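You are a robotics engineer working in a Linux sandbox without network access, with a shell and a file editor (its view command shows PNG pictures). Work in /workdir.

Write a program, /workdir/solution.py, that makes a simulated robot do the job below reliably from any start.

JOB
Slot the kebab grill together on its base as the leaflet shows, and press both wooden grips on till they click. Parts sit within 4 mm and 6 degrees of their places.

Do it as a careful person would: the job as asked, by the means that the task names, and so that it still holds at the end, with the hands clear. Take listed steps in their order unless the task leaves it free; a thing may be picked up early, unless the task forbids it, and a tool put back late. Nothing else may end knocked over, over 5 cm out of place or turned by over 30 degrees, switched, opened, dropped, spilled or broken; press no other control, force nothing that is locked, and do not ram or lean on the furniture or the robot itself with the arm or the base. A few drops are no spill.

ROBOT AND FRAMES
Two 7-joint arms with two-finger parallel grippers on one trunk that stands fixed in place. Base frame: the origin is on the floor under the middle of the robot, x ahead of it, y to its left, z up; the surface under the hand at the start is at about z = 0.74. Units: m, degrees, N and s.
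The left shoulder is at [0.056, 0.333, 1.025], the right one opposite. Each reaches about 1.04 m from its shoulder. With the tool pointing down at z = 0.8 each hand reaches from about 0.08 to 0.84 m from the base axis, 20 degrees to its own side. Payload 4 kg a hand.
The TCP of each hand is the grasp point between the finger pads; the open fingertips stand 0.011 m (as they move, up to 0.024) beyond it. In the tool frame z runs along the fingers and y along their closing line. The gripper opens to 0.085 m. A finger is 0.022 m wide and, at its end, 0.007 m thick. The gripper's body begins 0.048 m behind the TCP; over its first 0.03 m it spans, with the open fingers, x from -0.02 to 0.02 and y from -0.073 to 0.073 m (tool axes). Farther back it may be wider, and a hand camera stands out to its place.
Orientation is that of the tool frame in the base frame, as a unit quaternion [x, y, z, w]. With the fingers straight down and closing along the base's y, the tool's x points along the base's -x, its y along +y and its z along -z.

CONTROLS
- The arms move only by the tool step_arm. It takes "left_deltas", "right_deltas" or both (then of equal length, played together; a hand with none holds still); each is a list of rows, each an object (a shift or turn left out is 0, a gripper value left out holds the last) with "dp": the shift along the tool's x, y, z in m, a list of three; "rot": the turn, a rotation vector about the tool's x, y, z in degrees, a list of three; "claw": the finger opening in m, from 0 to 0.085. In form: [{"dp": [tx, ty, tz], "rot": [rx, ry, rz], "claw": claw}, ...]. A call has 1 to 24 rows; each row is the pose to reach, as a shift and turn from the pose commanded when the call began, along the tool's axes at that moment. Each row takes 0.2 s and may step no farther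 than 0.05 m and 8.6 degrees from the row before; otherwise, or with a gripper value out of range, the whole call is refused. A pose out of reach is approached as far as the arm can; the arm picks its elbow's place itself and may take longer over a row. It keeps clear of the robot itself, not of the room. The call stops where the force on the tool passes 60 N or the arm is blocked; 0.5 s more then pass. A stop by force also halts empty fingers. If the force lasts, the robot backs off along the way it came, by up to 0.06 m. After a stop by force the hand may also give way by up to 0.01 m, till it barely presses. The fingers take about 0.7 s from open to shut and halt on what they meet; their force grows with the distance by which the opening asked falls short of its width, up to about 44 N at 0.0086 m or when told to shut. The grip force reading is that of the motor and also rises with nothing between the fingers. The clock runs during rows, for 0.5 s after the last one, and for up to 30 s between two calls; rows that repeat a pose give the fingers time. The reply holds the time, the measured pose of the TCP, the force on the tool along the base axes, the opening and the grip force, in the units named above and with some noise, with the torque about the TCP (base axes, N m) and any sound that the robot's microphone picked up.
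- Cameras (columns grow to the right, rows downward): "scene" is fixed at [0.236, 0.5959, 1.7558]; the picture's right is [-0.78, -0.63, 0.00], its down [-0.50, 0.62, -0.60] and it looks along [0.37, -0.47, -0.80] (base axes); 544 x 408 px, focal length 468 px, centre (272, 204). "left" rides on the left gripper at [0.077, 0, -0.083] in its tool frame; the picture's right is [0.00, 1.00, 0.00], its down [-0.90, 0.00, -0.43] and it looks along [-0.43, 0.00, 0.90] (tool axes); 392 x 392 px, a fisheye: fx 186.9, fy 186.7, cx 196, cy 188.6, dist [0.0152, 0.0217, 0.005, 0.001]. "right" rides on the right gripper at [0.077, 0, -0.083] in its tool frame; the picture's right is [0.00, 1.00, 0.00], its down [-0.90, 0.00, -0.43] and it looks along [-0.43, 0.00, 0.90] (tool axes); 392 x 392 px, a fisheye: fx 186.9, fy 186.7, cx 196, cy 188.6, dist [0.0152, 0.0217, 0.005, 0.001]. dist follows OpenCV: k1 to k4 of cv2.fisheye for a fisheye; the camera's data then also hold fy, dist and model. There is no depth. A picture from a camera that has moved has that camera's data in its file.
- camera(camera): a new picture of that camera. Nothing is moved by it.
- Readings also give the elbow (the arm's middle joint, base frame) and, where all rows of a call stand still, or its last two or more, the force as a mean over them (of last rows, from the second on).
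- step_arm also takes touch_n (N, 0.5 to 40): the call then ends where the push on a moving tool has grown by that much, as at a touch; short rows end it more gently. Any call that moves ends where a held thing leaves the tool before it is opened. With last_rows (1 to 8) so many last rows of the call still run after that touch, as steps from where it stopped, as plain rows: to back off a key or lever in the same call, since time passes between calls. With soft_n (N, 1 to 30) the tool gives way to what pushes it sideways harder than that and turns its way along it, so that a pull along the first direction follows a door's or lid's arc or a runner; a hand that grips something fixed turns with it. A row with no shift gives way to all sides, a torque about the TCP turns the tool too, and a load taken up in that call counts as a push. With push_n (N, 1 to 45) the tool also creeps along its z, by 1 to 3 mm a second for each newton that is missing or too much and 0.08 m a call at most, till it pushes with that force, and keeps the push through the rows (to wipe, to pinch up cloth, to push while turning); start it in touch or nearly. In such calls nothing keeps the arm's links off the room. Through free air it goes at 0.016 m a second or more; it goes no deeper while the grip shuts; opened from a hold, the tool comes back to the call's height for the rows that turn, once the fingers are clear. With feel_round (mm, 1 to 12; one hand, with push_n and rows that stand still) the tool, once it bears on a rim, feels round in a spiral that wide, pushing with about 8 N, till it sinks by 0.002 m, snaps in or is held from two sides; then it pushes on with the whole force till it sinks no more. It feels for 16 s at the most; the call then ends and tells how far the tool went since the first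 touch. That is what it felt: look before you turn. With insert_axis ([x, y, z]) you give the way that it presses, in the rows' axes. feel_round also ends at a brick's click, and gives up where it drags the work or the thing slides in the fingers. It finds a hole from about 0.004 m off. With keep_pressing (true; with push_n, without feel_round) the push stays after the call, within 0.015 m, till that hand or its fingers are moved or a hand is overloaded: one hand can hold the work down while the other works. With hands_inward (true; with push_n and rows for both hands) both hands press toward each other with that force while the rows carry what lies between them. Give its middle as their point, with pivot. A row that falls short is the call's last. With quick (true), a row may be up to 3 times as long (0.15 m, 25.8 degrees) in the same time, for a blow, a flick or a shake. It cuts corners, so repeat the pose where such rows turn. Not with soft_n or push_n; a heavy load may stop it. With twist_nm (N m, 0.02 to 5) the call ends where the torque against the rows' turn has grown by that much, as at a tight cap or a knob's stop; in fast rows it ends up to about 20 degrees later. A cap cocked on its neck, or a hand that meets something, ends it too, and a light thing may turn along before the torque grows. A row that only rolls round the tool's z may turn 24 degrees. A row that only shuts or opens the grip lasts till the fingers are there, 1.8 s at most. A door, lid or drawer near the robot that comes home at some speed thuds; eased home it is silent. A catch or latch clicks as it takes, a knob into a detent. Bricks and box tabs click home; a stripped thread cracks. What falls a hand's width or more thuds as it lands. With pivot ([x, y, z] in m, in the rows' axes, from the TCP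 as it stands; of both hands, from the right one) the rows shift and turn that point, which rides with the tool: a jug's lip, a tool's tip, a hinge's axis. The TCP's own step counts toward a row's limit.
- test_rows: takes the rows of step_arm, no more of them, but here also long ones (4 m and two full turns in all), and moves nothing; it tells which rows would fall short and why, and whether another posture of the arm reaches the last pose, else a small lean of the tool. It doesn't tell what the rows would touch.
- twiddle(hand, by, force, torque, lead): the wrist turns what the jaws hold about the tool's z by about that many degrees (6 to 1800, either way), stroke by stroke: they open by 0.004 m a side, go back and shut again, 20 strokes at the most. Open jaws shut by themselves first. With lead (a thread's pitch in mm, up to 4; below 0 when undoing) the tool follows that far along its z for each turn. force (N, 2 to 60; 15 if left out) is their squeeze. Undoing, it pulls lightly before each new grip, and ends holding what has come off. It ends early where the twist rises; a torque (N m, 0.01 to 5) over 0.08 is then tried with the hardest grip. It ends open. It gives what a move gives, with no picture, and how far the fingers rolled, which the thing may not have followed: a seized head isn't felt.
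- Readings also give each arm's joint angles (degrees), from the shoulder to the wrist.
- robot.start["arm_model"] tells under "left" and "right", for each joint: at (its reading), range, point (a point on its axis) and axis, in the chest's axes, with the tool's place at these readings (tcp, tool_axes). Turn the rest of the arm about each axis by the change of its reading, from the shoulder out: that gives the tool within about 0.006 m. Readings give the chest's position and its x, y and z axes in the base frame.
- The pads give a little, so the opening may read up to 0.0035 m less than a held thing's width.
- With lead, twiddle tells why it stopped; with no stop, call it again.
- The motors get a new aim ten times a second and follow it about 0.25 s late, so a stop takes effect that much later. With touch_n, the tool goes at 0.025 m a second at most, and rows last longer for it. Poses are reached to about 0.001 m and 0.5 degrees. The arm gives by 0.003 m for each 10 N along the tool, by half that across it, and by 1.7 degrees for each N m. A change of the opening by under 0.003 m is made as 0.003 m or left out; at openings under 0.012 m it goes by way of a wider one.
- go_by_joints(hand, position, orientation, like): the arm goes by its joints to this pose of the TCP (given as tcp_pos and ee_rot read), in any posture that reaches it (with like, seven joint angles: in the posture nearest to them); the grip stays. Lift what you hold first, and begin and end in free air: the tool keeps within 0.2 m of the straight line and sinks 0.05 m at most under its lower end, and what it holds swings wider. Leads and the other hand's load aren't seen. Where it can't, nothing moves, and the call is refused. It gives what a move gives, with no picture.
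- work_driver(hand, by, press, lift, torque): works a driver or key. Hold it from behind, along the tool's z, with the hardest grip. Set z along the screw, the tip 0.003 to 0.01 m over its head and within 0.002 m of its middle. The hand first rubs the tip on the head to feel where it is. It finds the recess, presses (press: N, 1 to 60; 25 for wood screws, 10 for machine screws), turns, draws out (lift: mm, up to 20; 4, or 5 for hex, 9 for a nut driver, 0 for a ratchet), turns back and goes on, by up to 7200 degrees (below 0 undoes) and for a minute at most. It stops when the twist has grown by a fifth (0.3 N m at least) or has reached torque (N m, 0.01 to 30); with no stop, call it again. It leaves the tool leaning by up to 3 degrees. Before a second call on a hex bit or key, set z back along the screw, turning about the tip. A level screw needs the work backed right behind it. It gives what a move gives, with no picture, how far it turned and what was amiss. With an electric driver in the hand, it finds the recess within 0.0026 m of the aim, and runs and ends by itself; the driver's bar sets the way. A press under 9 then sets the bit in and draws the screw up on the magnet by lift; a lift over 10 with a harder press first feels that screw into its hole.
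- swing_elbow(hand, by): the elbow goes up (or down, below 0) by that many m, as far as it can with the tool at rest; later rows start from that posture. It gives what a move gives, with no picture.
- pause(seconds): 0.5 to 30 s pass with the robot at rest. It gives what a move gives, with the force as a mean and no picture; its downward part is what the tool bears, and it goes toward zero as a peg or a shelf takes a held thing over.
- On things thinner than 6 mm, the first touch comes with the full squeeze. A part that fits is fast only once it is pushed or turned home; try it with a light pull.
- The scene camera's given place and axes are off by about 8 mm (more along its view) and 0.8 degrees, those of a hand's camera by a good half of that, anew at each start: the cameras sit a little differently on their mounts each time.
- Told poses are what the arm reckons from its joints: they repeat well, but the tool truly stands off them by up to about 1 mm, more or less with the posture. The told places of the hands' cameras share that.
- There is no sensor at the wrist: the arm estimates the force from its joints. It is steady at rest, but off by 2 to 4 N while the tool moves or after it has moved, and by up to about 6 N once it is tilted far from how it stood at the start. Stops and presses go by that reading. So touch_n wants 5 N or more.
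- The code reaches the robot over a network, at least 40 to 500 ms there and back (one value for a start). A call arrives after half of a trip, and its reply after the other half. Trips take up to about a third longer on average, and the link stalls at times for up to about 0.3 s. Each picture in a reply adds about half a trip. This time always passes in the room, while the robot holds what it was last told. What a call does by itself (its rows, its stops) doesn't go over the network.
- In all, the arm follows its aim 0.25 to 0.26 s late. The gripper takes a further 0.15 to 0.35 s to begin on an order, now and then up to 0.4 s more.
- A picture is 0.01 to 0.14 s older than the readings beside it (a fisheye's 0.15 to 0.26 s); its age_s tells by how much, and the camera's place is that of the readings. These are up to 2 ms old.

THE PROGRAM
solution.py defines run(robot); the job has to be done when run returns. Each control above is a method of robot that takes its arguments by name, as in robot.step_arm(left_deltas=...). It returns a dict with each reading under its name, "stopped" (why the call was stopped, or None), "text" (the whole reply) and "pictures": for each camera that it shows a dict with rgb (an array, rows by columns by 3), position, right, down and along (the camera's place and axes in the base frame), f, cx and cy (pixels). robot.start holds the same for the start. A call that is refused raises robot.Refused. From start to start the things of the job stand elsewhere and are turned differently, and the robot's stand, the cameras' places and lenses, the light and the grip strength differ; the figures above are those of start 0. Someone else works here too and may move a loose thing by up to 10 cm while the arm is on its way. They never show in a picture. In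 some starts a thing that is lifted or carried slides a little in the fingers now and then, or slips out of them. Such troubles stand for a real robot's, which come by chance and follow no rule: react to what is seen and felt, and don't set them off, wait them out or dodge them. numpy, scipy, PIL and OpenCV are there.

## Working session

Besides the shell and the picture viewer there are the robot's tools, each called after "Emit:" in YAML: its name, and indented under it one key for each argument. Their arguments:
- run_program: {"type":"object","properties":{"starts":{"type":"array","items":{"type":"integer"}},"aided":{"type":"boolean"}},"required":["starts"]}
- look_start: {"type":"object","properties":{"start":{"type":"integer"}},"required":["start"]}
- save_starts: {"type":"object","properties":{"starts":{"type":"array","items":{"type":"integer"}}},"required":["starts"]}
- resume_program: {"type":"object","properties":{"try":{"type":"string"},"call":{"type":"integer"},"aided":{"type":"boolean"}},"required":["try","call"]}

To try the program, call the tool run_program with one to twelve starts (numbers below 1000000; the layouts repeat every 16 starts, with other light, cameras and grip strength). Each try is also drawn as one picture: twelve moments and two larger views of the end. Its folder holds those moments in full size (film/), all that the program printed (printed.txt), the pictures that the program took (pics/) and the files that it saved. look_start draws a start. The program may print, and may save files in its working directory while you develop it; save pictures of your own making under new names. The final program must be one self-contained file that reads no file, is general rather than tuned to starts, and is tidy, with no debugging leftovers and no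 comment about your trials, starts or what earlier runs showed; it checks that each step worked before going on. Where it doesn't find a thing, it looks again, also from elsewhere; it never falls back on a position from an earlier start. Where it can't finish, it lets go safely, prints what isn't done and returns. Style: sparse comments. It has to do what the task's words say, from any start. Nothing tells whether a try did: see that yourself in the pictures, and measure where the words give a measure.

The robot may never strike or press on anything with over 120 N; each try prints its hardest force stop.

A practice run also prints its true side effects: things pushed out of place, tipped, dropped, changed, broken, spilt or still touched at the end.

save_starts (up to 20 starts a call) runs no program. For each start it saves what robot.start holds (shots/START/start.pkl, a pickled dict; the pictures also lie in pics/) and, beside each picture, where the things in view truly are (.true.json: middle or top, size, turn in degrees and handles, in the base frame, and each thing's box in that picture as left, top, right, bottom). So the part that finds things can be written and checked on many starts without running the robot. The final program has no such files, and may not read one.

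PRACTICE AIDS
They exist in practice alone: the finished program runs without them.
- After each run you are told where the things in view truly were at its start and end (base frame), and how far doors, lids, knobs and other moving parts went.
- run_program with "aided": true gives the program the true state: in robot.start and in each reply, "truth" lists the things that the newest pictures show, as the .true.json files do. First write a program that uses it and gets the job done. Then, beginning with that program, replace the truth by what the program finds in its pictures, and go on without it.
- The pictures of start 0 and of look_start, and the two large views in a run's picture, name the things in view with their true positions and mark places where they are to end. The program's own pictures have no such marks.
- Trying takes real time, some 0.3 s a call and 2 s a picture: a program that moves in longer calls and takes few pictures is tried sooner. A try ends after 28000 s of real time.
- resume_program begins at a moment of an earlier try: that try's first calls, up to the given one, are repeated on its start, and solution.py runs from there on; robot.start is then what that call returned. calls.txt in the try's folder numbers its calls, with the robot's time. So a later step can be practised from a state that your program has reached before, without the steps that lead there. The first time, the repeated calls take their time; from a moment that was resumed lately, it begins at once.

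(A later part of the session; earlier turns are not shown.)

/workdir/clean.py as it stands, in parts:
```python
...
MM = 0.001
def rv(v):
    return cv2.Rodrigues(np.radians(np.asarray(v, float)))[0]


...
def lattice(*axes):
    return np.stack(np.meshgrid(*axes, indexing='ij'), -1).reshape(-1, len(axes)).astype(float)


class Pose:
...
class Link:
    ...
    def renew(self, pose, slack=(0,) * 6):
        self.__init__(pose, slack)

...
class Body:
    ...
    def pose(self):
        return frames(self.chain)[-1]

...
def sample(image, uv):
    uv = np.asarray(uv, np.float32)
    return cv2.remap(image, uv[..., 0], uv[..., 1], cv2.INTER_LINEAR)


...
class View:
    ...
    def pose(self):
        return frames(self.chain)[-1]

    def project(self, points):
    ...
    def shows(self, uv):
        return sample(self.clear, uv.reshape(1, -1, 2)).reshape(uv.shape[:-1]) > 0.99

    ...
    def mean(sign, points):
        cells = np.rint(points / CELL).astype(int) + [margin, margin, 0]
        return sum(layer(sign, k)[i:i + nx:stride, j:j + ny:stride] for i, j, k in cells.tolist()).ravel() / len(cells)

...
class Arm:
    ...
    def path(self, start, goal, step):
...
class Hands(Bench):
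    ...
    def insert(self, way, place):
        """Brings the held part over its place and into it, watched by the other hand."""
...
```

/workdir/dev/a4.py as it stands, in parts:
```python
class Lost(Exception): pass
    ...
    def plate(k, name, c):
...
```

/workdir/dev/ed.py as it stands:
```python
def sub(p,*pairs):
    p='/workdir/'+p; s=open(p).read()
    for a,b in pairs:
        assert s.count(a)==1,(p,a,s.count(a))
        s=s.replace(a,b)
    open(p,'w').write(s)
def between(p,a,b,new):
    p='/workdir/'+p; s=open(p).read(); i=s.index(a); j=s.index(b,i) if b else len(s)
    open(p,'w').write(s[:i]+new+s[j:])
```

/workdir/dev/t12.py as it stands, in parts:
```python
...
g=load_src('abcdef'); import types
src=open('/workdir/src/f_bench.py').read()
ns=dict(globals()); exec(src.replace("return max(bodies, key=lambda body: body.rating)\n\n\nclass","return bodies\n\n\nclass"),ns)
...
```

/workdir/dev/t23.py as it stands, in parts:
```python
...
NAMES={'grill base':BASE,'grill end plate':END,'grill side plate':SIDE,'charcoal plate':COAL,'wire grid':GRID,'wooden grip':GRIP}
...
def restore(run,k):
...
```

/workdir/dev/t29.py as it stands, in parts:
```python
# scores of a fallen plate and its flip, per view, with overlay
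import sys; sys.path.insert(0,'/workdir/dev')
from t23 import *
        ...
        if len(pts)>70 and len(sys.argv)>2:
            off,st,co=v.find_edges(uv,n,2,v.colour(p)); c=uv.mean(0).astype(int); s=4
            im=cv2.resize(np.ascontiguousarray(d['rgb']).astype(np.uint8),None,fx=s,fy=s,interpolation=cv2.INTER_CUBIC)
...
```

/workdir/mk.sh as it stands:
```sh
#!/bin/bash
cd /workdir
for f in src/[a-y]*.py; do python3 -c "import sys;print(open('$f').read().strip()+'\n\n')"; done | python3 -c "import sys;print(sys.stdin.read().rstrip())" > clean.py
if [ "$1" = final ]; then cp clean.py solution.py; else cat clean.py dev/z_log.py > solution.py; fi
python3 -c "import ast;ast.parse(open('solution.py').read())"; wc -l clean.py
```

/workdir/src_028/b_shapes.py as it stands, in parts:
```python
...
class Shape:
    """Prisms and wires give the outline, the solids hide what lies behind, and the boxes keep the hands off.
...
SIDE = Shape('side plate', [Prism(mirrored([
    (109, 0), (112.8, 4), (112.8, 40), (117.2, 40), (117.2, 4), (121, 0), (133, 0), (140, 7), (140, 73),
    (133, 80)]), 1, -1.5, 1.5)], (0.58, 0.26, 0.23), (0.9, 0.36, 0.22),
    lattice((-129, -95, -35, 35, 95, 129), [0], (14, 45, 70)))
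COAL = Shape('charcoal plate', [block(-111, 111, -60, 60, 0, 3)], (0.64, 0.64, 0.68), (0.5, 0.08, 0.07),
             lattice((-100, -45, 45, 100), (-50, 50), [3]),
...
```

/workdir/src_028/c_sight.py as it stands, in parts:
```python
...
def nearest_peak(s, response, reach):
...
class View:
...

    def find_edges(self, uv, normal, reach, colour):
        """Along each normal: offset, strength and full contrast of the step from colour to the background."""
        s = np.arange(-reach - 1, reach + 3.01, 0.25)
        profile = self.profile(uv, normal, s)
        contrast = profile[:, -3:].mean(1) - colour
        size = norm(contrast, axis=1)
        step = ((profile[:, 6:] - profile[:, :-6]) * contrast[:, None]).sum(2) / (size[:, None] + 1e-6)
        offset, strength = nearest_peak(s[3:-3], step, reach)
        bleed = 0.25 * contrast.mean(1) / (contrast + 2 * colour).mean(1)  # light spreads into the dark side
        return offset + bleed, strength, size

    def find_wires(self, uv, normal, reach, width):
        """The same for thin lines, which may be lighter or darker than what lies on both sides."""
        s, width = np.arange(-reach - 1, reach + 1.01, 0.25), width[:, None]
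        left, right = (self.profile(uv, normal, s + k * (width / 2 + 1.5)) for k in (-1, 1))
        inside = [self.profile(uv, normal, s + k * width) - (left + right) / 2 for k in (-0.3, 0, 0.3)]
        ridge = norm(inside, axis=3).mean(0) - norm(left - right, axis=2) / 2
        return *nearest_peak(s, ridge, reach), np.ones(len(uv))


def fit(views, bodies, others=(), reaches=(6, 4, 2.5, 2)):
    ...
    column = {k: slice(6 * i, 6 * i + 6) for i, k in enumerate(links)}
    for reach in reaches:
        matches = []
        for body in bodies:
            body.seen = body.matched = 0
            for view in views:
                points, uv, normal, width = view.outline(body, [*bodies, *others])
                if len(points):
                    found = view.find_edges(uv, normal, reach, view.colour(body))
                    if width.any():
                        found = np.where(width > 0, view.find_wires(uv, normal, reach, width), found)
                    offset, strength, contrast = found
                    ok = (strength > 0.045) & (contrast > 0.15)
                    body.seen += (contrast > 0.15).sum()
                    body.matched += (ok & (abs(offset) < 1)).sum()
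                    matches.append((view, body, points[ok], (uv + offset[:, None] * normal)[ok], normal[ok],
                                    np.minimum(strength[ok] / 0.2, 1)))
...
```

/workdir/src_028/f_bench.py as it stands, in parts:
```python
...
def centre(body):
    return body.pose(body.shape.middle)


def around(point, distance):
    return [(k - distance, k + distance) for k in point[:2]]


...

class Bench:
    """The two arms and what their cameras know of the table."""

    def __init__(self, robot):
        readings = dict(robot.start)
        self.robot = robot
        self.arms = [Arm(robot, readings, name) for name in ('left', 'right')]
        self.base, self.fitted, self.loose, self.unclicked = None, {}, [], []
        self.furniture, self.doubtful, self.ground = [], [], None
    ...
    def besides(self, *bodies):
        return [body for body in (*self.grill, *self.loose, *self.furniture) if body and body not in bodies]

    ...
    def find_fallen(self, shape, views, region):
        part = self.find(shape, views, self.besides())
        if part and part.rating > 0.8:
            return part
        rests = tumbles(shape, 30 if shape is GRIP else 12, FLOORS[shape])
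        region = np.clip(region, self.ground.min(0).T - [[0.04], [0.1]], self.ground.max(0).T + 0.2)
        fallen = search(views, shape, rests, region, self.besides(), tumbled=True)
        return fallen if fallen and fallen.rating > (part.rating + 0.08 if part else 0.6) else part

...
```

View /workdir/v/m.png

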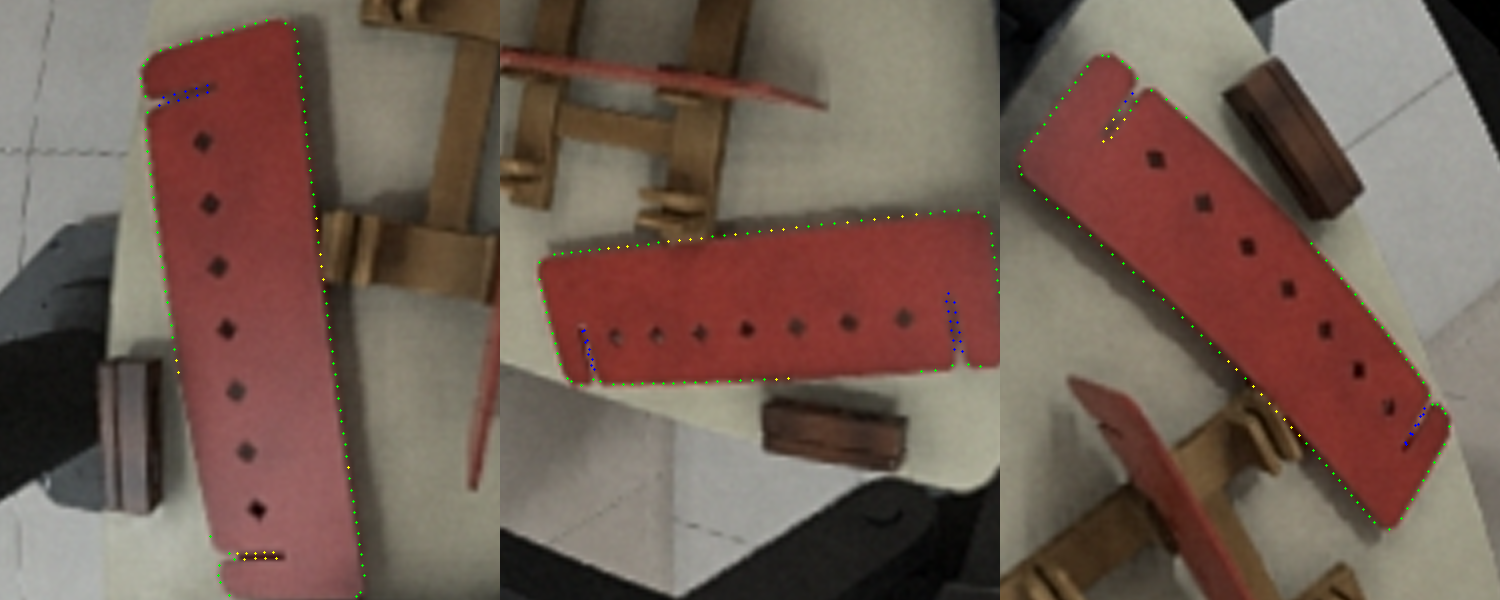

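```bash
cd /workdir && cat > /tmp/e.py <<'EOF'
import sys; sys.path.insert(0,'/workdir/dev')
from ed import *
sub('src/f_bench.py',("class Bench:",'''def right_way_up(views, plate):
    """A side plate's outline is much the same upside down; its row of holes tells which it is."""
    def holed(pose):
        total = 0.0
        for view in views:
            uv = view.project(pose(VENTS + np.array([0, -0.012, 0.012])[:, None, None] * X))
            hole, *metal = sample(view.image, uv)
            total += norm(hole - metal, axis=2).min(0).clip(0, 0.2) @ view.shows(uv).all(0)
        return total

    plate.chain[0].renew(max(plate.pose, plate.pose * Pose(SIDE.hi[2] * Z, rv(180 * X)), key=holed))


class Bench:'''),
("        return fallen if fallen and","        if fallen and shape is SIDE:\n            right_way_up(views, fallen)\n        return fallen if fallen and"))
sub('src/b_shapes.py',("COAL = Shape(","VENTS = MM * lattice(range(-90, 91, 30), [0], [26])\nCOAL = Shape("))
EOF
python3 /tmp/e.py; ./mk.sh; cat > dev/t30.py <<'EOF'
import sys; sys.path.insert(0,'/workdir/dev')
from t23 import *
np.set_printoptions(legacy='1.25')
FLIP=Pose([0,0,0.08],rv(180*X))
def holed(views,pose,vents):
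    total = 0.0
    for view in views:
        uv = view.project(pose(vents + np.array([0, -0.012, 0.012])[:, None, None] * X))
        hole, *metal = sample(view.image, uv)
        total += norm(hole - metal, axis=2).min(0).clip(0, 0.2) @ view.shows(uv).all(0)
    return round(total,2)
for run,k in eval(sys.argv[1]):
    shape=SIDE
    j,S,view=restore(run,k); V=[view(d) for d in S[k:k+8]]
    j.loose=[b for b in j.loose if not b.tumbled]
    T={tuple(t['centre']):t for d in S[k:k+8] for t in d['truth'] if NAMES.get(t['name']) is shape}
    T=[t for t in T.values() if all(norm(centre(b)-t['centre'])>0.01 for b in j.besides() if b.shape is shape)][0]
    p=j.find_fallen(shape,V,around(T['centre'],0.04))
    print(run,k,T['tilt'],round(p.pose.tilt),holed(V,p.pose,VENTS),holed(V,p.pose*FLIP,VENTS),'z',[holed(V,p.pose,VENTS+d*MM*Z) for d in(-4,-2,0,2,4)],'x',[holed(V,p.pose,VENTS*[s/30,1,1]) for s in (28,29,30,31,32)],flush=True)
EOF
export OMP_NUM_THREADS=1; python3 dev/t30.py "[('028_start12',41),('028_start5',38),('028_start12',49)]" & python3 dev/t30.py "[('028_start8',64),('028_start3',71),('028_start1',46)]"; wait
```

```text
1711 clean.py
028_start12 41 81 81 5.94 0.6 z [2.56, 4.99, 5.94, 6.6, 6.76] x [4.57, 5.51, 5.94, 5.86, 4.92]
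028_start8 64 65 64 2.99 0.4 z [0.91, 1.95, 2.99, 3.69, 3.74] x [2.21, 2.47, 2.99, 2.89, 2.43]
028_start5 38 37 35 4.02 0.63 z [2.17, 3.12, 4.02, 4.91, 5.26] x [3.13, 3.77, 4.02, 3.83, 2.95]
028_start3 71 94 94 7.96 0.5 z [1.39, 5.07, 7.96, 8.0, 8.0] x [5.12, 7.52, 7.96, 7.89, 5.5]
028_start12 49 81 103 3.3 0.75 z [3.75, 3.71, 3.3, 2.36, 0.9] x [3.41, 3.82, 3.3, 2.85, 2.54]
028_start1 46 77 76 5.64 1.06 z [2.52, 4.99, 5.64, 5.6, 5.58] x [3.34, 5.25, 5.64, 5.38, 3.75]
```

```bash
cd /workdir && cat > /tmp/e.py <<'EOF'
import sys; sys.path.insert(0,'/workdir/dev')
from ed import *
sub('src/b_shapes.py',("[0], [26])","[0], [29])"))
sub('src/c_sight.py',('''    def find_edges(self, uv, normal, reach, colour):
        """Along each normal: offset, strength and full contrast of the step from colour to the background."""
        s = np.arange(-reach - 1, reach + 3.01, 0.25)
        profile = self.profile(uv, normal, s)
''','''    def find_edges(self, uv, normal, reach, body):
        """Along each normal: offset, strength and full contrast of the step from the body to the background."""
        s = np.arange(-reach - 1, reach + 3.01, 0.25)
        profile, colour = self.profile(uv, normal, s), self.colour(body)
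        if body.tumbled and body.shape is SIDE:  # its hue tells it from its own shadow
            profile, colour = (c / (2 * c.mean(-1, keepdims=True) + 0.2) for c in (profile, colour))
'''),("view.find_edges(uv, normal, reach, view.colour(body))","view.find_edges(uv, normal, reach, body)"))
sub('dev/t30.py',(",'z',[holed(V,p.pose,VENTS+d*MM*Z) for d in(-4,-2,0,2,4)],'x',[holed(V,p.pose,VENTS*[s/30,1,1]) for s in (28,29,30,31,32)]",",round(p.rating,2),((centre(p)-T['centre'])*1e3).round(1)"),("around(T['centre'],0.04)","around(T['centre'],0.12)"))
sub('dev/t29.py',("v.colour(p))","p)"))
EOF
python3 /tmp/e.py; ./mk.sh; export OMP_NUM_THREADS=1; grep -h "fallen side" runs/028_start{0,2,7}/log.txt | cut -c1-140; grep -h "tour\|DROP side" runs/028_start{0,2}/log.txt | cut -c1-60; python3 dev/t30.py "[('028_start12',41),('028_start5',38),('028_start12',49),('028_start3',91)]" & python3 dev/t30.py "[('028_start8',64),('028_start3',71),('028_start1',46),('028_start1',66)]"; wait
```

```text
1713 clean.py
1189.2   fallen side plate ('side[0.634 0.23  0.778] y54', '0.95', True, 'err [-1.3  0.8  1.7] t91/92')
1585.7   fallen side plate None
1847.6   fallen side plate None
1990.5   fallen side plate None
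 889.6   fallen side plate ('side[0.612 0.202 0.797] y89', '0.84', True, 'err [ 1.6 -0.3  0.6] t98/98')
 629.5   fallen side plate ('side[0.512 0.071 0.792] y86', '0.76', False, 'err [0.4 2.1 4.6] t3/3')
 137.2  tour 0
 677.5  tour 27
 833.2  tour 35
1058.2   DROP side plate [0.6167 0.2299 0.9946]
1189.2  tour 55
1585.7  tour 81
1847.6  tour 97
1990.5  tour 105
 114.7  tour 0
 295.1  tour 12
 620.0  tour 36
 782.0   DROP side plate [0.6051 0.069  0.9954]
 889.6  tour 56
028_start12 41 81 80 6.74 0.65 0.92 [-0.4  1.2 -2.4]
028_start8 64 65 64 3.05 0.48 0.85 [-0.7 -1.6  0.1]
028_start5 38 37 37 4.24 0.61 0.9 [ 0.1  0.3 -0. ]
028_start3 71 94 93 8.2 0.53 0.84 [0.2 0.7 2.9]
028_start12 49 81 81 4.4 0.55 0.93 [ 0.4  0.1 -1.6]
028_start1 46 77 75 5.43 0.98 0.91 [ 1.2  0.9 -1.3]
028_start3 91 5 6 1.31 0.82 0.78 [-0.9 -2.5  6.8]
028_start1 66 7 8 1.23 0.88 0.83 [ 1.7  0.7 -5.6]
```

```bash
cd /workdir && cat > /tmp/e.py <<'EOF'
import sys; sys.path.insert(0,'/workdir/dev')
from ed import *
sub('src/c_sight.py',("body.shape is SIDE:  #","body.shape is SIDE and reach > 2:  #"))
EOF
python3 /tmp/e.py; ./mk.sh; export OMP_NUM_THREADS=1; grep -h "fallen side" runs/028_start{3,1}/log.txt | cut -c1-140;  python3 dev/t30.py "[('028_start12',41),('028_start5',38),('028_start12',49),('028_start3',91),('028_start0',55)]" & python3 dev/t30.py "[('028_start8',64),('028_start3',71),('028_start1',46),('028_start1',66),('028_start2',56)]"; wait
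```

```text
1713 clean.py
1194.5   fallen side plate ('side[0.542 0.036 0.767] y-23', '0.97', True, 'err [-0.2  0.3  1.3] t94/94')
1544.0   fallen side plate ('side[ 0.578 -0.013  0.85 ] y88', '0.86', True, 'err [-1.3 -0.9  3.6] t5/5')
1715.0   fallen side plate ('side[ 0.574 -0.009  0.833] y88', '0.98', True, 'err [0.1 0.5 0.7] t0/0')
 789.3   fallen side plate ('side[0.49  0.236 0.77 ] y25', '0.92', True, 'err [ 0.9 -0.1  1.3] t77/76')
1127.8   fallen side plate ('side[0.485 0.034 0.849] y-91', '0.78', True, 'err [-0.1  0.1  1.1] t6/173')
1278.2   fallen side plate None
1408.8   fallen side plate ('side[0.485 0.034 0.846] y89', '0.75', True, 'err [-0.1  0.1 -1.6] t6/6')
028_start12 41 81 79 6.72 0.64 0.76 [-1.1  0.8  0.1]
028_start8 64 65 64 3.74 0.45 0.84 [-0.1 -0.6  1.1]
028_start5 38 37 5 1.2 1.18 0.57 [28.6 41.7  9.7]
028_start3 71 94 94 8.0 0.51 0.95 [-0.3  0.1  1.1]
028_start12 49 81 79 4.38 0.55 0.64 [-0.3  0.6  0.2]
028_start1 46 77 77 5.44 0.98 0.9 [ 0.9 -0.4  2.2]
028_start1 66 7 7 1.46 0.89 0.85 [ 1.1  0.4 -2.5]
028_start2 56 98 98 6.39 0.36 0.8 [ 1.8 -0.5  0.5]Traceback (most recent call last):
  File "/workdir/dev/t30.py", line 19, in <module>
    print(run,k,T['tilt'],round(p.pose.tilt),holed(V,p.pose,VENTS),holed(V,p.pose*FLIP,VENTS),round(p.rating,2),((centre(p)-T['centre'])*1e3).round(1),flush=True)
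                                ^^^^^^
AttributeError: 'NoneType' object has no attribute 'pose'
```

```bash
cd /workdir && cat > /tmp/e.py <<'EOF'
import sys; sys.path.insert(0,'/workdir/dev')
from ed import *
between('src/c_sight.py',"        if body.tumbled and body.shape is SIDE","    def find_wires",'''        contrast = profile[:, -3:].mean(1) - colour
        bleed = 0.25 * contrast.mean(1) / (contrast + 2 * colour).mean(1)  # light spreads into the dark side
        if body.tumbled and body.shape is SIDE:  # its hue tells it from its own shadow
            profile, contrast = (2 * (c - c.mean(-1, keepdims=True)) for c in (profile, contrast))
        size = norm(contrast, axis=1)
        step = ((profile[:, 6:] - profile[:, :-6]) * contrast[:, None]).sum(2) / (size[:, None] + 1e-6)
        offset, strength = nearest_peak(s[3:-3], step, reach)
        return offset + bleed, strength, size

''')
sub('dev/t30.py',("    print(run,k,","    if not p: print(run,k,None); continue\n    print(run,k,"))
EOF
python3 /tmp/e.py; ./mk.sh; export OMP_NUM_THREADS=1; python3 dev/t30.py "[('028_start12',41),('028_start5',38),('028_start12',49),('028_start3',91),('028_start0',55)]" & python3 dev/t30.py "[('028_start8',64),('028_start3',71),('028_start1',46),('028_start1',66),('028_start2',56)]"; wait
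```

```text
1713 clean.py
028_start12 41 81 80 6.75 0.66 0.94 [-1.1  0.7 -0.2]
028_start8 64 65 64 3.64 0.46 0.93 [-0.2 -0.8  0.8]
028_start5 38 37 36 4.88 0.65 0.91 [-1.4 -0.2 -0.4]
028_start3 71 94 94 8.0 0.53 0.99 [-0.2  0.4  1.6]
028_start12 49 81 80 4.39 0.54 0.96 [-0.4  0.5 -0.1]
028_start1 46 77 76 5.38 0.98 0.96 [0.9 0.3 1.2]
028_start3 91 5 5 1.83 0.86 0.93 [-0.8 -0.3  2.7]
028_start1 66 7 7 1.73 0.9 0.97 [ 1.1  0.  -0.9]
028_start0 55 91 92 7.74 0.75 0.98 [-1.4  0.6  1.9]
028_start2 56 98 99 6.37 0.37 0.89 [ 1.7 -0.6  0.5]
```

```bash
cd /workdir && OMP_NUM_THREADS=1 python3 dev/drop.py "{'side plate':1,'charcoal plate':1,'wire grid':1,'wooden grip':1}" 9 2 && python3 -m pyflakes clean.py 2>/dev/null
```

```text
1713 clean.py
```

Emit:
run_program:
  starts: [0,1,2,3,5,7,8,12]
  aided: true

```text
start 0: the program ran to its end; ended at 1093 s after 490 calls; force stops 0; side effects: none; picture: runs/029_start0/film.png
truly, at the start (base frame, m): grill base middle [0.721, 0.007, 0.758], turned 177.0 degrees; grill end plate middle [0.682, 0.34, 0.827], turned 0.0 degrees; grill end plate middle [0.746, 0.34, 0.827], turned 0.0 degrees; grill side plate middle [0.554, 0.34, 0.792], turned -90.0 degrees; grill side plate middle [0.618, 0.34, 0.792], turned -90.0 degrees; charcoal plate middle [0.571, -0.324, 0.761], turned 73.0 degrees; wire grid middle [0.78, -0.256, 0.759], turned 90.0 degrees; wooden grip middle [0.494, 0.004, 0.751], turned 159.0 degrees; wooden grip middle [0.505, -0.113, 0.751], turned 96.0 degrees
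truly, at the end (base frame, m): grill base middle [0.614, 0.027, 0.758], turned 177.0 degrees; grill end plate middle [0.523, 0.086, 0.777], turned 177.0 degrees; grill end plate middle [0.827, 0.381, 0.748], turned 178.0 degrees; grill side plate middle [0.554, 0.34, 0.792], turned -90.0 degrees; grill side plate middle [0.618, 0.34, 0.792], turned -90.0 degrees; charcoal plate middle [0.571, -0.324, 0.761], turned 73.0 degrees; wire grid middle [0.78, -0.256, 0.759], turned 90.0 degrees; wooden grip middle [0.627, -0.15, 0.751], turned 90.0 degrees; wooden grip middle [0.526, -0.126, 0.751], turned 90.0 degrees
Setback: dropped on purpose
Setback: the part slipped out of the fingers
Setback: the part slipped out of the fingers
Setback: the left arm was held up: None
SystemError: giveup

start 1: the program ran to its end; ended at 992 s after 535 calls; force stops 0; side effects: none; picture: runs/029_start1/film.png
truly, at the start (base frame, m): grill base middle [0.555, 0.038, 0.758], turned -90.0 degrees; grill end plate middle [0.532, 0.39, 0.827], turned 0.0 degrees; grill end plate middle [0.596, 0.39, 0.827], turned 0.0 degrees; grill side plate middle [0.404, 0.39, 0.792], turned -90.0 degrees; grill side plate middle [0.468, 0.39, 0.792], turned -90.0 degrees; charcoal plate middle [0.397, -0.285, 0.761], turned -105.0 degrees; wire grid middle [0.606, -0.283, 0.759], turned -100.0 degrees; wooden grip middle [0.403, 0.025, 0.751], turned -98.0 degrees; wooden grip middle [0.329, -0.006, 0.751], turned -4.0 degrees
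truly, at the end (base frame, m): grill base middle [0.555, 0.038, 0.758], turned -90.0 degrees; grill end plate middle [0.556, 0.153, 0.827], turned -90.0 degrees; grill end plate middle [0.554, -0.077, 0.827], turned -90.0 degrees; grill side plate middle [0.453, 0.215, 0.758], turned -149.0 degrees; grill side plate middle [0.619, 0.038, 0.832], turned -91.0 degrees; charcoal plate middle [0.397, -0.285, 0.761], turned -105.0 degrees; wire grid middle [0.606, -0.283, 0.759], turned -100.0 degrees; wooden grip middle [0.403, 0.025, 0.751], turned -98.0 degrees; wooden grip middle [0.329, -0.006, 0.751], turned -4.0 degrees
Setback: dropped on purpose
Setback: the side plate is out of reach
Setback: the side plate is out of reach
Setback: the side plate is out of reach
Setback: the side plate is out of reach
SystemError: giveup

start 2: the program ran to its end; ended at 1233 s after 742 calls; force stops 0; side effects: none; picture: runs/029_start2/film.png
truly, at the start (base frame, m): grill base middle [0.663, -0.05, 0.758], turned -96.0 degrees; grill end plate middle [0.682, 0.29, 0.827], turned 0.0 degrees; grill end plate middle [0.746, 0.29, 0.827], turned 0.0 degrees; grill side plate middle [0.554, 0.29, 0.792], turned -90.0 degrees; grill side plate middle [0.618, 0.29, 0.792], turned -90.0 degrees; charcoal plate middle [0.528, -0.351, 0.761], turned -98.0 degrees; wire grid middle [0.735, -0.42, 0.759], turned -74.0 degrees; wooden grip middle [0.822, -0.063, 0.751], turned 139.0 degrees; wooden grip middle [0.516, -0.154, 0.751], turned -3.0 degrees
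truly, at the end (base frame, m): grill base middle [0.663, -0.05, 0.758], turned -96.0 degrees; grill end plate middle [0.65, -0.165, 0.827], turned 84.0 degrees; grill end plate middle [0.675, 0.064, 0.827], turned 84.0 degrees; grill side plate middle [0.599, -0.044, 0.832], turned -97.0 degrees; grill side plate middle [0.618, 0.136, 0.758], turned 175.0 degrees; charcoal plate middle [0.528, -0.351, 0.761], turned -98.0 degrees; wire grid middle [0.735, -0.42, 0.759], turned -74.0 degrees; wooden grip middle [0.526, 0.025, 0.751], turned 90.0 degrees; wooden grip middle [0.674, -0.25, 0.751], turned -90.0 degrees
Setback: dropped on purpose
Setback: dropped on purpose
Setback: the side plate is out of reach
Setback: the side plate is out of reach
Setback: the side plate is out of reach
Setback: the side plate is out of reach
SystemError: giveup

start 3: the program ran to its end; ended at 2374 s after 1390 calls; force stops 0; side effects: none; picture: runs/029_start3/film.png
truly, at the start (base frame, m): grill base middle [0.719, -0.021, 0.758], turned -90.0 degrees; grill end plate middle [0.682, 0.29, 0.827], turned 0.0 degrees; grill end plate middle [0.746, 0.29, 0.827], turned 0.0 degrees; grill side plate middle [0.554, 0.29, 0.792], turned -90.0 degrees; grill side plate middle [0.618, 0.29, 0.792], turned -90.0 degrees; charcoal plate middle [0.53, -0.312, 0.761], turned -83.0 degrees; wire grid middle [0.747, -0.417, 0.759], turned 116.0 degrees; wooden grip middle [0.484, 0.25, 0.751], turned -13.0 degrees; wooden grip middle [0.563, -0.066, 0.751], turned 47.0 degrees
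truly, at the end (base frame, m): grill base middle [0.681, -0.036, 0.758], turned -79.0 degrees; grill end plate middle [0.661, 0.077, 0.827], turned -79.0 degrees; grill end plate middle [0.703, -0.149, 0.827], turned 101.0 degrees; grill side plate middle [0.619, -0.048, 0.832], turned -79.0 degrees; grill side plate middle [0.745, -0.024, 0.832], turned -79.0 degrees; charcoal plate middle [0.683, -0.037, 0.816], turned 100.0 degrees; wire grid middle [0.682, -0.035, 0.887], turned 101.0 degrees; wooden grip middle [0.661, 0.077, 0.9], turned 100.0 degrees; wooden grip middle [0.703, -0.149, 0.9], turned 100.0 degrees
Setback: dropped on purpose
Setback: the side plate could not be handed over
Setback: dropped on purpose
Setback: dropped on purpose
Setback: the wire grid is not to be seen
Setback: the part slipped out of the fingers
The grill is put together.

start 5: the program ran to its end; ended at 1127 s after 649 calls; force stops 0; side effects: mangal coal on the floor; picture: runs/029_start5/film.png
truly, at the start (base frame, m): grill base middle [0.58, 0.068, 0.758], turned 85.0 degrees; grill end plate middle [0.582, 0.39, 0.827], turned 0.0 degrees; grill end plate middle [0.646, 0.39, 0.827], turned 0.0 degrees; grill side plate middle [0.454, 0.39, 0.792], turned -90.0 degrees; grill side plate middle [0.518, 0.39, 0.792], turned -90.0 degrees; charcoal plate middle [0.434, -0.257, 0.761], turned -97.0 degrees; wire grid middle [0.673, -0.372, 0.759], turned 5.0 degrees; wooden grip middle [0.377, 0.199, 0.751], turned -132.0 degrees; wooden grip middle [0.43, 0.107, 0.751], turned -167.0 degrees
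truly, at the end (base frame, m): grill base middle [0.58, 0.068, 0.758], turned 85.0 degrees; grill end plate middle [0.59, 0.183, 0.827], turned -95.0 degrees; grill end plate middle [0.57, -0.046, 0.827], turned -95.0 degrees; grill side plate middle [0.644, 0.063, 0.832], turned -95.0 degrees; grill side plate middle [0.516, 0.074, 0.832], turned -95.0 degrees; charcoal plate middle [0.307, -0.216, 0.021], turned -138.0 degrees; wire grid middle [0.673, -0.372, 0.759], turned 5.0 degrees; wooden grip middle [0.377, 0.199, 0.751], turned -132.0 degrees; wooden grip middle [0.42, 0.123, 0.751], turned 167.0 degrees
Setback: dropped on purpose
Setback: dropped on purpose
Setback: the charcoal plate is out of reach
Setback: the charcoal plate is out of reach
Setback: the charcoal plate is out of reach
SystemError: giveup

start 7: the program ran to its end; ended at 1413 s after 799 calls; force stops 0; side effects: none; picture: runs/029_start7/film.png
truly, at the start (base frame, m): grill base middle [0.597, -0.117, 0.758], turned 77.0 degrees; grill end plate middle [0.532, 0.24, 0.827], turned 0.0 degrees; grill end plate middle [0.596, 0.24, 0.827], turned 0.0 degrees; grill side plate middle [0.404, 0.24, 0.792], turned -90.0 degrees; grill side plate middle [0.468, 0.24, 0.792], turned -90.0 degrees; charcoal plate middle [0.39, -0.418, 0.761], turned -90.0 degrees; wire grid middle [0.602, -0.475, 0.759], turned -165.0 degrees; wooden grip middle [0.4, -0.097, 0.751], turned -50.0 degrees; wooden grip middle [0.401, -0.215, 0.751], turned -70.0 degrees
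truly, at the end (base frame, m): grill base middle [0.597, -0.117, 0.758], turned 77.0 degrees; grill end plate middle [0.571, -0.229, 0.827], turned -103.0 degrees; grill end plate middle [0.624, -0.006, 0.827], turned -103.0 degrees; grill side plate middle [0.66, -0.132, 0.832], turned -103.0 degrees; grill side plate middle [0.535, -0.103, 0.832], turned 77.0 degrees; charcoal plate middle [0.369, -0.193, 0.783], turned -134.0 degrees; wire grid middle [0.602, -0.475, 0.759], turned -165.0 degrees; wooden grip middle [0.4, -0.1, 0.751], turned -72.0 degrees; wooden grip middle [0.394, -0.218, 0.751], turned -91.0 degrees
Setback: dropped on purpose
Setback: the side plate is not to be seen
Setback: the side plate is not to be seen
Setback: dropped on purpose
Setback: the charcoal plate is out of reach
Setback: the charcoal plate is out of reach
Setback: the charcoal plate is not where it was
SystemError: giveup

start 8: the program ran to its end; ended at 906 s after 521 calls; force stops 0; side effects: none; picture: runs/029_start8/film.png
truly, at the start (base frame, m): grill base middle [0.567, 0.119, 0.758], turned 172.0 degrees; grill end plate middle [0.582, 0.39, 0.827], turned 0.0 degrees; grill end plate middle [0.646, 0.39, 0.827], turned 0.0 degrees; grill side plate middle [0.454, 0.39, 0.792], turned -90.0 degrees; grill side plate middle [0.518, 0.39, 0.792], turned -90.0 degrees; charcoal plate middle [0.427, -0.238, 0.761], turned -81.0 degrees; wire grid middle [0.669, -0.271, 0.759], turned -77.0 degrees; wooden grip middle [0.629, -0.082, 0.751], turned 145.0 degrees; wooden grip middle [0.484, -0.061, 0.751], turned -124.0 degrees
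truly, at the end (base frame, m): grill base middle [0.567, 0.119, 0.758], turned 172.0 degrees; grill end plate middle [0.453, 0.135, 0.827], turned 172.0 degrees; grill end plate middle [0.681, 0.105, 0.827], turned 172.0 degrees; grill side plate middle [0.575, 0.183, 0.832], turned 172.0 degrees; grill side plate middle [0.557, 0.048, 0.77], turned -138.0 degrees; charcoal plate middle [0.427, -0.238, 0.761], turned -81.0 degrees; wire grid middle [0.669, -0.271, 0.759], turned -77.0 degrees; wooden grip middle [0.629, -0.082, 0.751], turned 145.0 degrees; wooden grip middle [0.452, -0.105, 0.751], turned -91.0 degrees
Setback: dropped on purpose
Setback: the side plate is not to be seen
Setback: the side plate is not to be seen
Setback: the side plate hangs askew in the fingers
SystemError: giveup

start 12: the program ran to its end; ended at 2562 s after 1545 calls; force stops 0; side effects: mangal side1 was dropped, not set down; mangal grid was dropped, not set down; mangal coal was dropped, not set down; picture: runs/029_start12/film.png
truly, at the start (base frame, m): grill base middle [0.597, -0.008, 0.758], turned -163.0 degrees; grill end plate middle [0.582, 0.29, 0.827], turned 0.0 degrees; grill end plate middle [0.646, 0.29, 0.827], turned 0.0 degrees; grill side plate middle [0.454, 0.29, 0.792], turned -90.0 degrees; grill side plate middle [0.518, 0.29, 0.792], turned -90.0 degrees; charcoal plate middle [0.442, -0.353, 0.761], turned 86.0 degrees; wire grid middle [0.641, -0.297, 0.759], turned -78.0 degrees; wooden grip middle [0.39, 0.128, 0.751], turned 177.0 degrees; wooden grip middle [0.373, -0.128, 0.751], turned -142.0 degrees; leaflet middle [0.903, -0.289, 0.873], turned -91.0 degrees
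truly, at the end (base frame, m): grill base middle [0.571, -0.023, 0.758], turned -163.0 degrees; grill end plate middle [0.681, 0.011, 0.827], turned 17.0 degrees; grill end plate middle [0.461, -0.056, 0.827], turned -163.0 degrees; grill side plate middle [0.589, -0.083, 0.832], turned -163.0 degrees; grill side plate middle [0.552, 0.039, 0.832], turned 17.0 degrees; charcoal plate middle [0.571, -0.021, 0.816], turned 17.0 degrees; wire grid middle [0.571, -0.022, 0.887], turned 17.0 degrees; wooden grip middle [0.461, -0.056, 0.9], turned 17.0 degrees; wooden grip middle [0.681, 0.011, 0.9], turned -163.0 degrees
Setback: dropped on purpose
Setback: the right arm was held up: None
Setback: dropped on purpose
Setback: dropped on purpose
Setback: the wire grid is not to be seen
Setback: dropped on purpose
The grill is put together.
```

```bash
cd /workdir && cat > dev/s.sh <<'EOF'
#!/bin/bash
# short story of a run
awk -v a=${2:-0} -v b=${3:-99999} '$1>=a && $1<=b' /workdir/runs/$1/log.txt | grep -E "SETBACK|DROP|fallen|tour|>rescue|>hand_over|>drag|<take none|SHORT|left the tool|TROUBLE in (take|hand)|VERDICT|Error${X}" | sed -E 's/\) \[\(.*/)/; s/ +/ /g' | cut -c1-${W:-190}
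EOF
chmod +x dev/s.sh; for s in 0 1 2 5; do echo == $s; dev/s.sh 029_start$s; done
```

```text
== 0
 125.4 tour 0
 175.8 <take none 0 gap 0.0464
 220.4 DROP wooden grip [ 0.5767 -0.1351 0.7969]
 220.4 SETBACK Trouble('dropped on purpose')
 363.8 tour 12
 363.8 fallen wooden grip ('wood[ 0.528 -0.111 0.751] y16', '0.97', False, 'err [-1. -0.2 0.3] t90/90')
 387.2 <take none 0 gap 0.0464
 468.8 <take none 0 gap 0.0464
 526.1 >drag left base[0.721 0.008 0.757] y176 w3 P[0.611 0.028 0.739] y176 lean0 c0.0
 634.1 * left [0.7413 0.3354 1.0661] F [-0.3 1.7 -1.9] gap 0.0 ['stopped in row 7 (left hand): the held thing left the tool; the commanded pose is now the measured one'] [ 0. 52. 2. 21. -2. 
 634.1 SETBACK Trouble('the part slipped out of the fingers')
 771.6 tour 33
 771.6 fallen end plate ('end [0.829 0.385 0.746] y88', '0.87', True, 'err [ 2.5 3.6 -2.1] t95/95')
 840.7 * left [0.677 0.3327 1.0645] F [-2.7 2.1 -2.6] gap 0.0 ['heard: thud', 'stopped in row 7 (left hand): the held thing left the tool; the commanded pose is now the measured one'] [ 0. 4
 840.7 SETBACK Trouble('the part slipped out of the fingers')
 972.2 tour 43
 972.2 fallen end plate ('end [0.68 0.347 0.827] y90', '0.79', False, 'err [0.1 2.7 0. ] t1/2')
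 972.2 fallen end plate ('end [0.827 0.383 0.749] y88', '0.89', True, 'err [-0.1 2.3 0.5] t95/95')
1078.9 * SHORT left from [0.4992 0.0329 0.9283] to [0.5001 0.0317 0.9579] [-0. -0.13 -0.99] at [0.4985 0.0383 0.9407] [-0.02 -0.12 -0.99] off 1.4 3 [ 7. 39. -41. 81. 21. 66. 45.] [30. 32. 0.
1078.9 SETBACK Trouble('the left arm was held up: None')
1084.3 * left [0.5686 0.157 1.1048] F [-1.3 1. -3.2] gap 0.0 ['stopped in row 18 (left hand): the held thing left the tool; the commanded pose is now the measured one'] [ 5. 34. -26. 52. 10.
1090.7 if j.setbacks > 3: L('GIVEUP'); raise SystemError('giveup') < job.work(attempt) SystemError: giveup
1090.7 VERDICT BAD 8 worst 381.4 end [-21 -54 -50] t88 end [ -79 -365 -79] t95 side[ 76 -244 -40] side[ 12 -248 -40] char[ 25 353 -55] wire[-181 274 -129] wood[ 93 176 -149] t90 wood[ -35 15
== 1
 123.7 tour 0
 355.1 DROP side plate [0.5744 0.1139 0.9963]
 355.1 SETBACK Trouble('dropped on purpose')
 484.6 tour 26
 484.6 fallen side plate ('side[0.454 0.215 0.758] y31', '0.96', True, 'err [0.8 0.8 0.1] t65/64')
 610.4 SETBACK Trouble('the side plate is out of reach')
 726.6 tour 42
 726.6 fallen side plate ('side[0.453 0.215 0.758] y31', '0.98', True, 'err [0.4 0.2 0.2] t65/64')
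 726.6 SETBACK Trouble('the side plate is out of reach')
 851.3 tour 50
 851.3 fallen side plate ('side[0.453 0.215 0.758] y31', '0.98', True, 'err [ 0.5 -0.2 0.4] t65/64')
 851.3 SETBACK Trouble('the side plate is out of reach')
 969.0 tour 58
 969.0 fallen side plate ('side[0.454 0.215 0.759] y31', '0.97', True, 'err [0.7 0. 0.5] t65/64')
 969.0 SETBACK Trouble('the side plate is out of reach')
 969.0 if j.setbacks > 3: L('GIVEUP'); raise SystemError('giveup') < job.work(attempt) SystemError: giveup
 969.0 VERDICT BAD 8 worst 363.8 end [0 1 0] end [ 0 -1 0] side[-177 -37 -74] t65 side[ 0 -1 0] char[ 323 -158 -55] wire[ 321 51 -129] wood[-102 -152 -149] t90 wood[ -71 -226 -149] t90
== 2
 115.7 tour 0
 161.2 <take none 0 gap 0.0469
 194.3 DROP wooden grip [ 0.7436 -0.1587 0.8278]
 194.3 SETBACK Trouble('dropped on purpose')
 315.9 tour 12
 315.9 fallen wooden grip ('wood[ 0.791 -0.148 0.751] y70', '0.82', False, 'err [ 2.5 -0.8 0.1] t90/90')
 381.2 <take none 0 gap 0.0465
 624.9 DROP side plate [0.6094 0.1181 0.9943]
 624.9 SETBACK Trouble('dropped on purpose')
 750.0 tour 44
 750.0 fallen side plate ('side[0.619 0.136 0.758] y175', '0.97', True, 'err [1.3 0.3 0.1] t65/64')
 868.8 SETBACK Trouble('the side plate is out of reach')
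 974.4 tour 60
 974.4 fallen side plate ('side[0.619 0.137 0.758] y-5', '0.99', True, 'err [1.3 0.5 0.2] t66/64')
 974.4 SETBACK Trouble('the side plate is out of reach')
1093.8 tour 68
1093.8 fallen side plate ('side[0.62 0.136 0.758] y-5', '0.99', True, 'err [1.5 0.5 0.1] t66/64')
1093.8 SETBACK Trouble('the side plate is out of reach')
1210.2 tour 76
1210.2 fallen side plate ('side[0.619 0.136 0.758] y175', '0.98', True, 'err [1.3 0.4 0.1] t66/64')
1210.2 SETBACK Trouble('the side plate is out of reach')
1210.2 if j.setbacks > 3: L('GIVEUP'); raise SystemError('giveup') < job.work(attempt) SystemError: giveup
1210.2 VERDICT BAD 8 worst 398.3 end [ 1 -1 0] end [0 0 0] side[1 1 0] side[-180 1 -74] t66 char[ 313 -103 -55] wire[ 360 110 -129] wood[ 55 -144 -149] t90 wood[ 83 32 -149] t90
== 5
 117.6 tour 0
 451.1 DROP side plate [0.5176 0.3901 0.9944]
 451.1 SETBACK Trouble('dropped on purpose')
 578.4 tour 34
 578.4 fallen side plate ('side[0.517 0.39 0.792] y90', '0.80', False, 'err [-0.7 -0.1 0.1] t0/0')
 728.9 DROP charcoal plate [0.5665 0.0397 0.9699]
 728.9 SETBACK Trouble('dropped on purpose')
 853.4 tour 52
 853.4 fallen charcoal plate ('char[0.27 0.401 0.761] y90', '0.63', False, 'err [-36.5 617. 739.7] t0/0')
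 853.4 fallen wooden grip ('wood[0.421 0.122 0.751] y78', '0.97', False, 'err [ 0.7 -1.3 0.1] t90/90')
 853.4 SETBACK Trouble('the charcoal plate is out of reach')
 980.6 tour 60
 980.6 fallen charcoal plate ('char[ 0.672 -0.377 0.754] y4', '0.76', True, '')
 980.6 fallen wooden grip ('wood[0.421 0.122 0.751] y77', '0.93', False, 'err [ 1.2 -1.3 0. ] t90/90')
 980.6 SETBACK Trouble('the charcoal plate is out of reach')
1103.1 tour 68
1103.1 fallen charcoal plate ('char[ 0.676 -0.375 0.756] y4', '0.80', True, '')
1103.1 fallen wooden grip ('wood[0.42 0.122 0.751] y77', '0.96', False, 'err [ 0.4 -1.2 0.1] t90/90')
1103.1 SETBACK Trouble('the charcoal plate is out of reach')
1103.1 if j.setbacks > 3: L('GIVEUP'); raise SystemError('giveup') < job.work(attempt) SystemError: giveup
1103.1 VERDICT BAD 8 worst 887.2 end [0 0 0] end [1 0 0] side[1 1 0] side[ 0 -1 0] char[-307 247 -795] wire[-430 -131 -129] wood[ -2 214 -149] t90 wood[ -74 164 -149] t90
```

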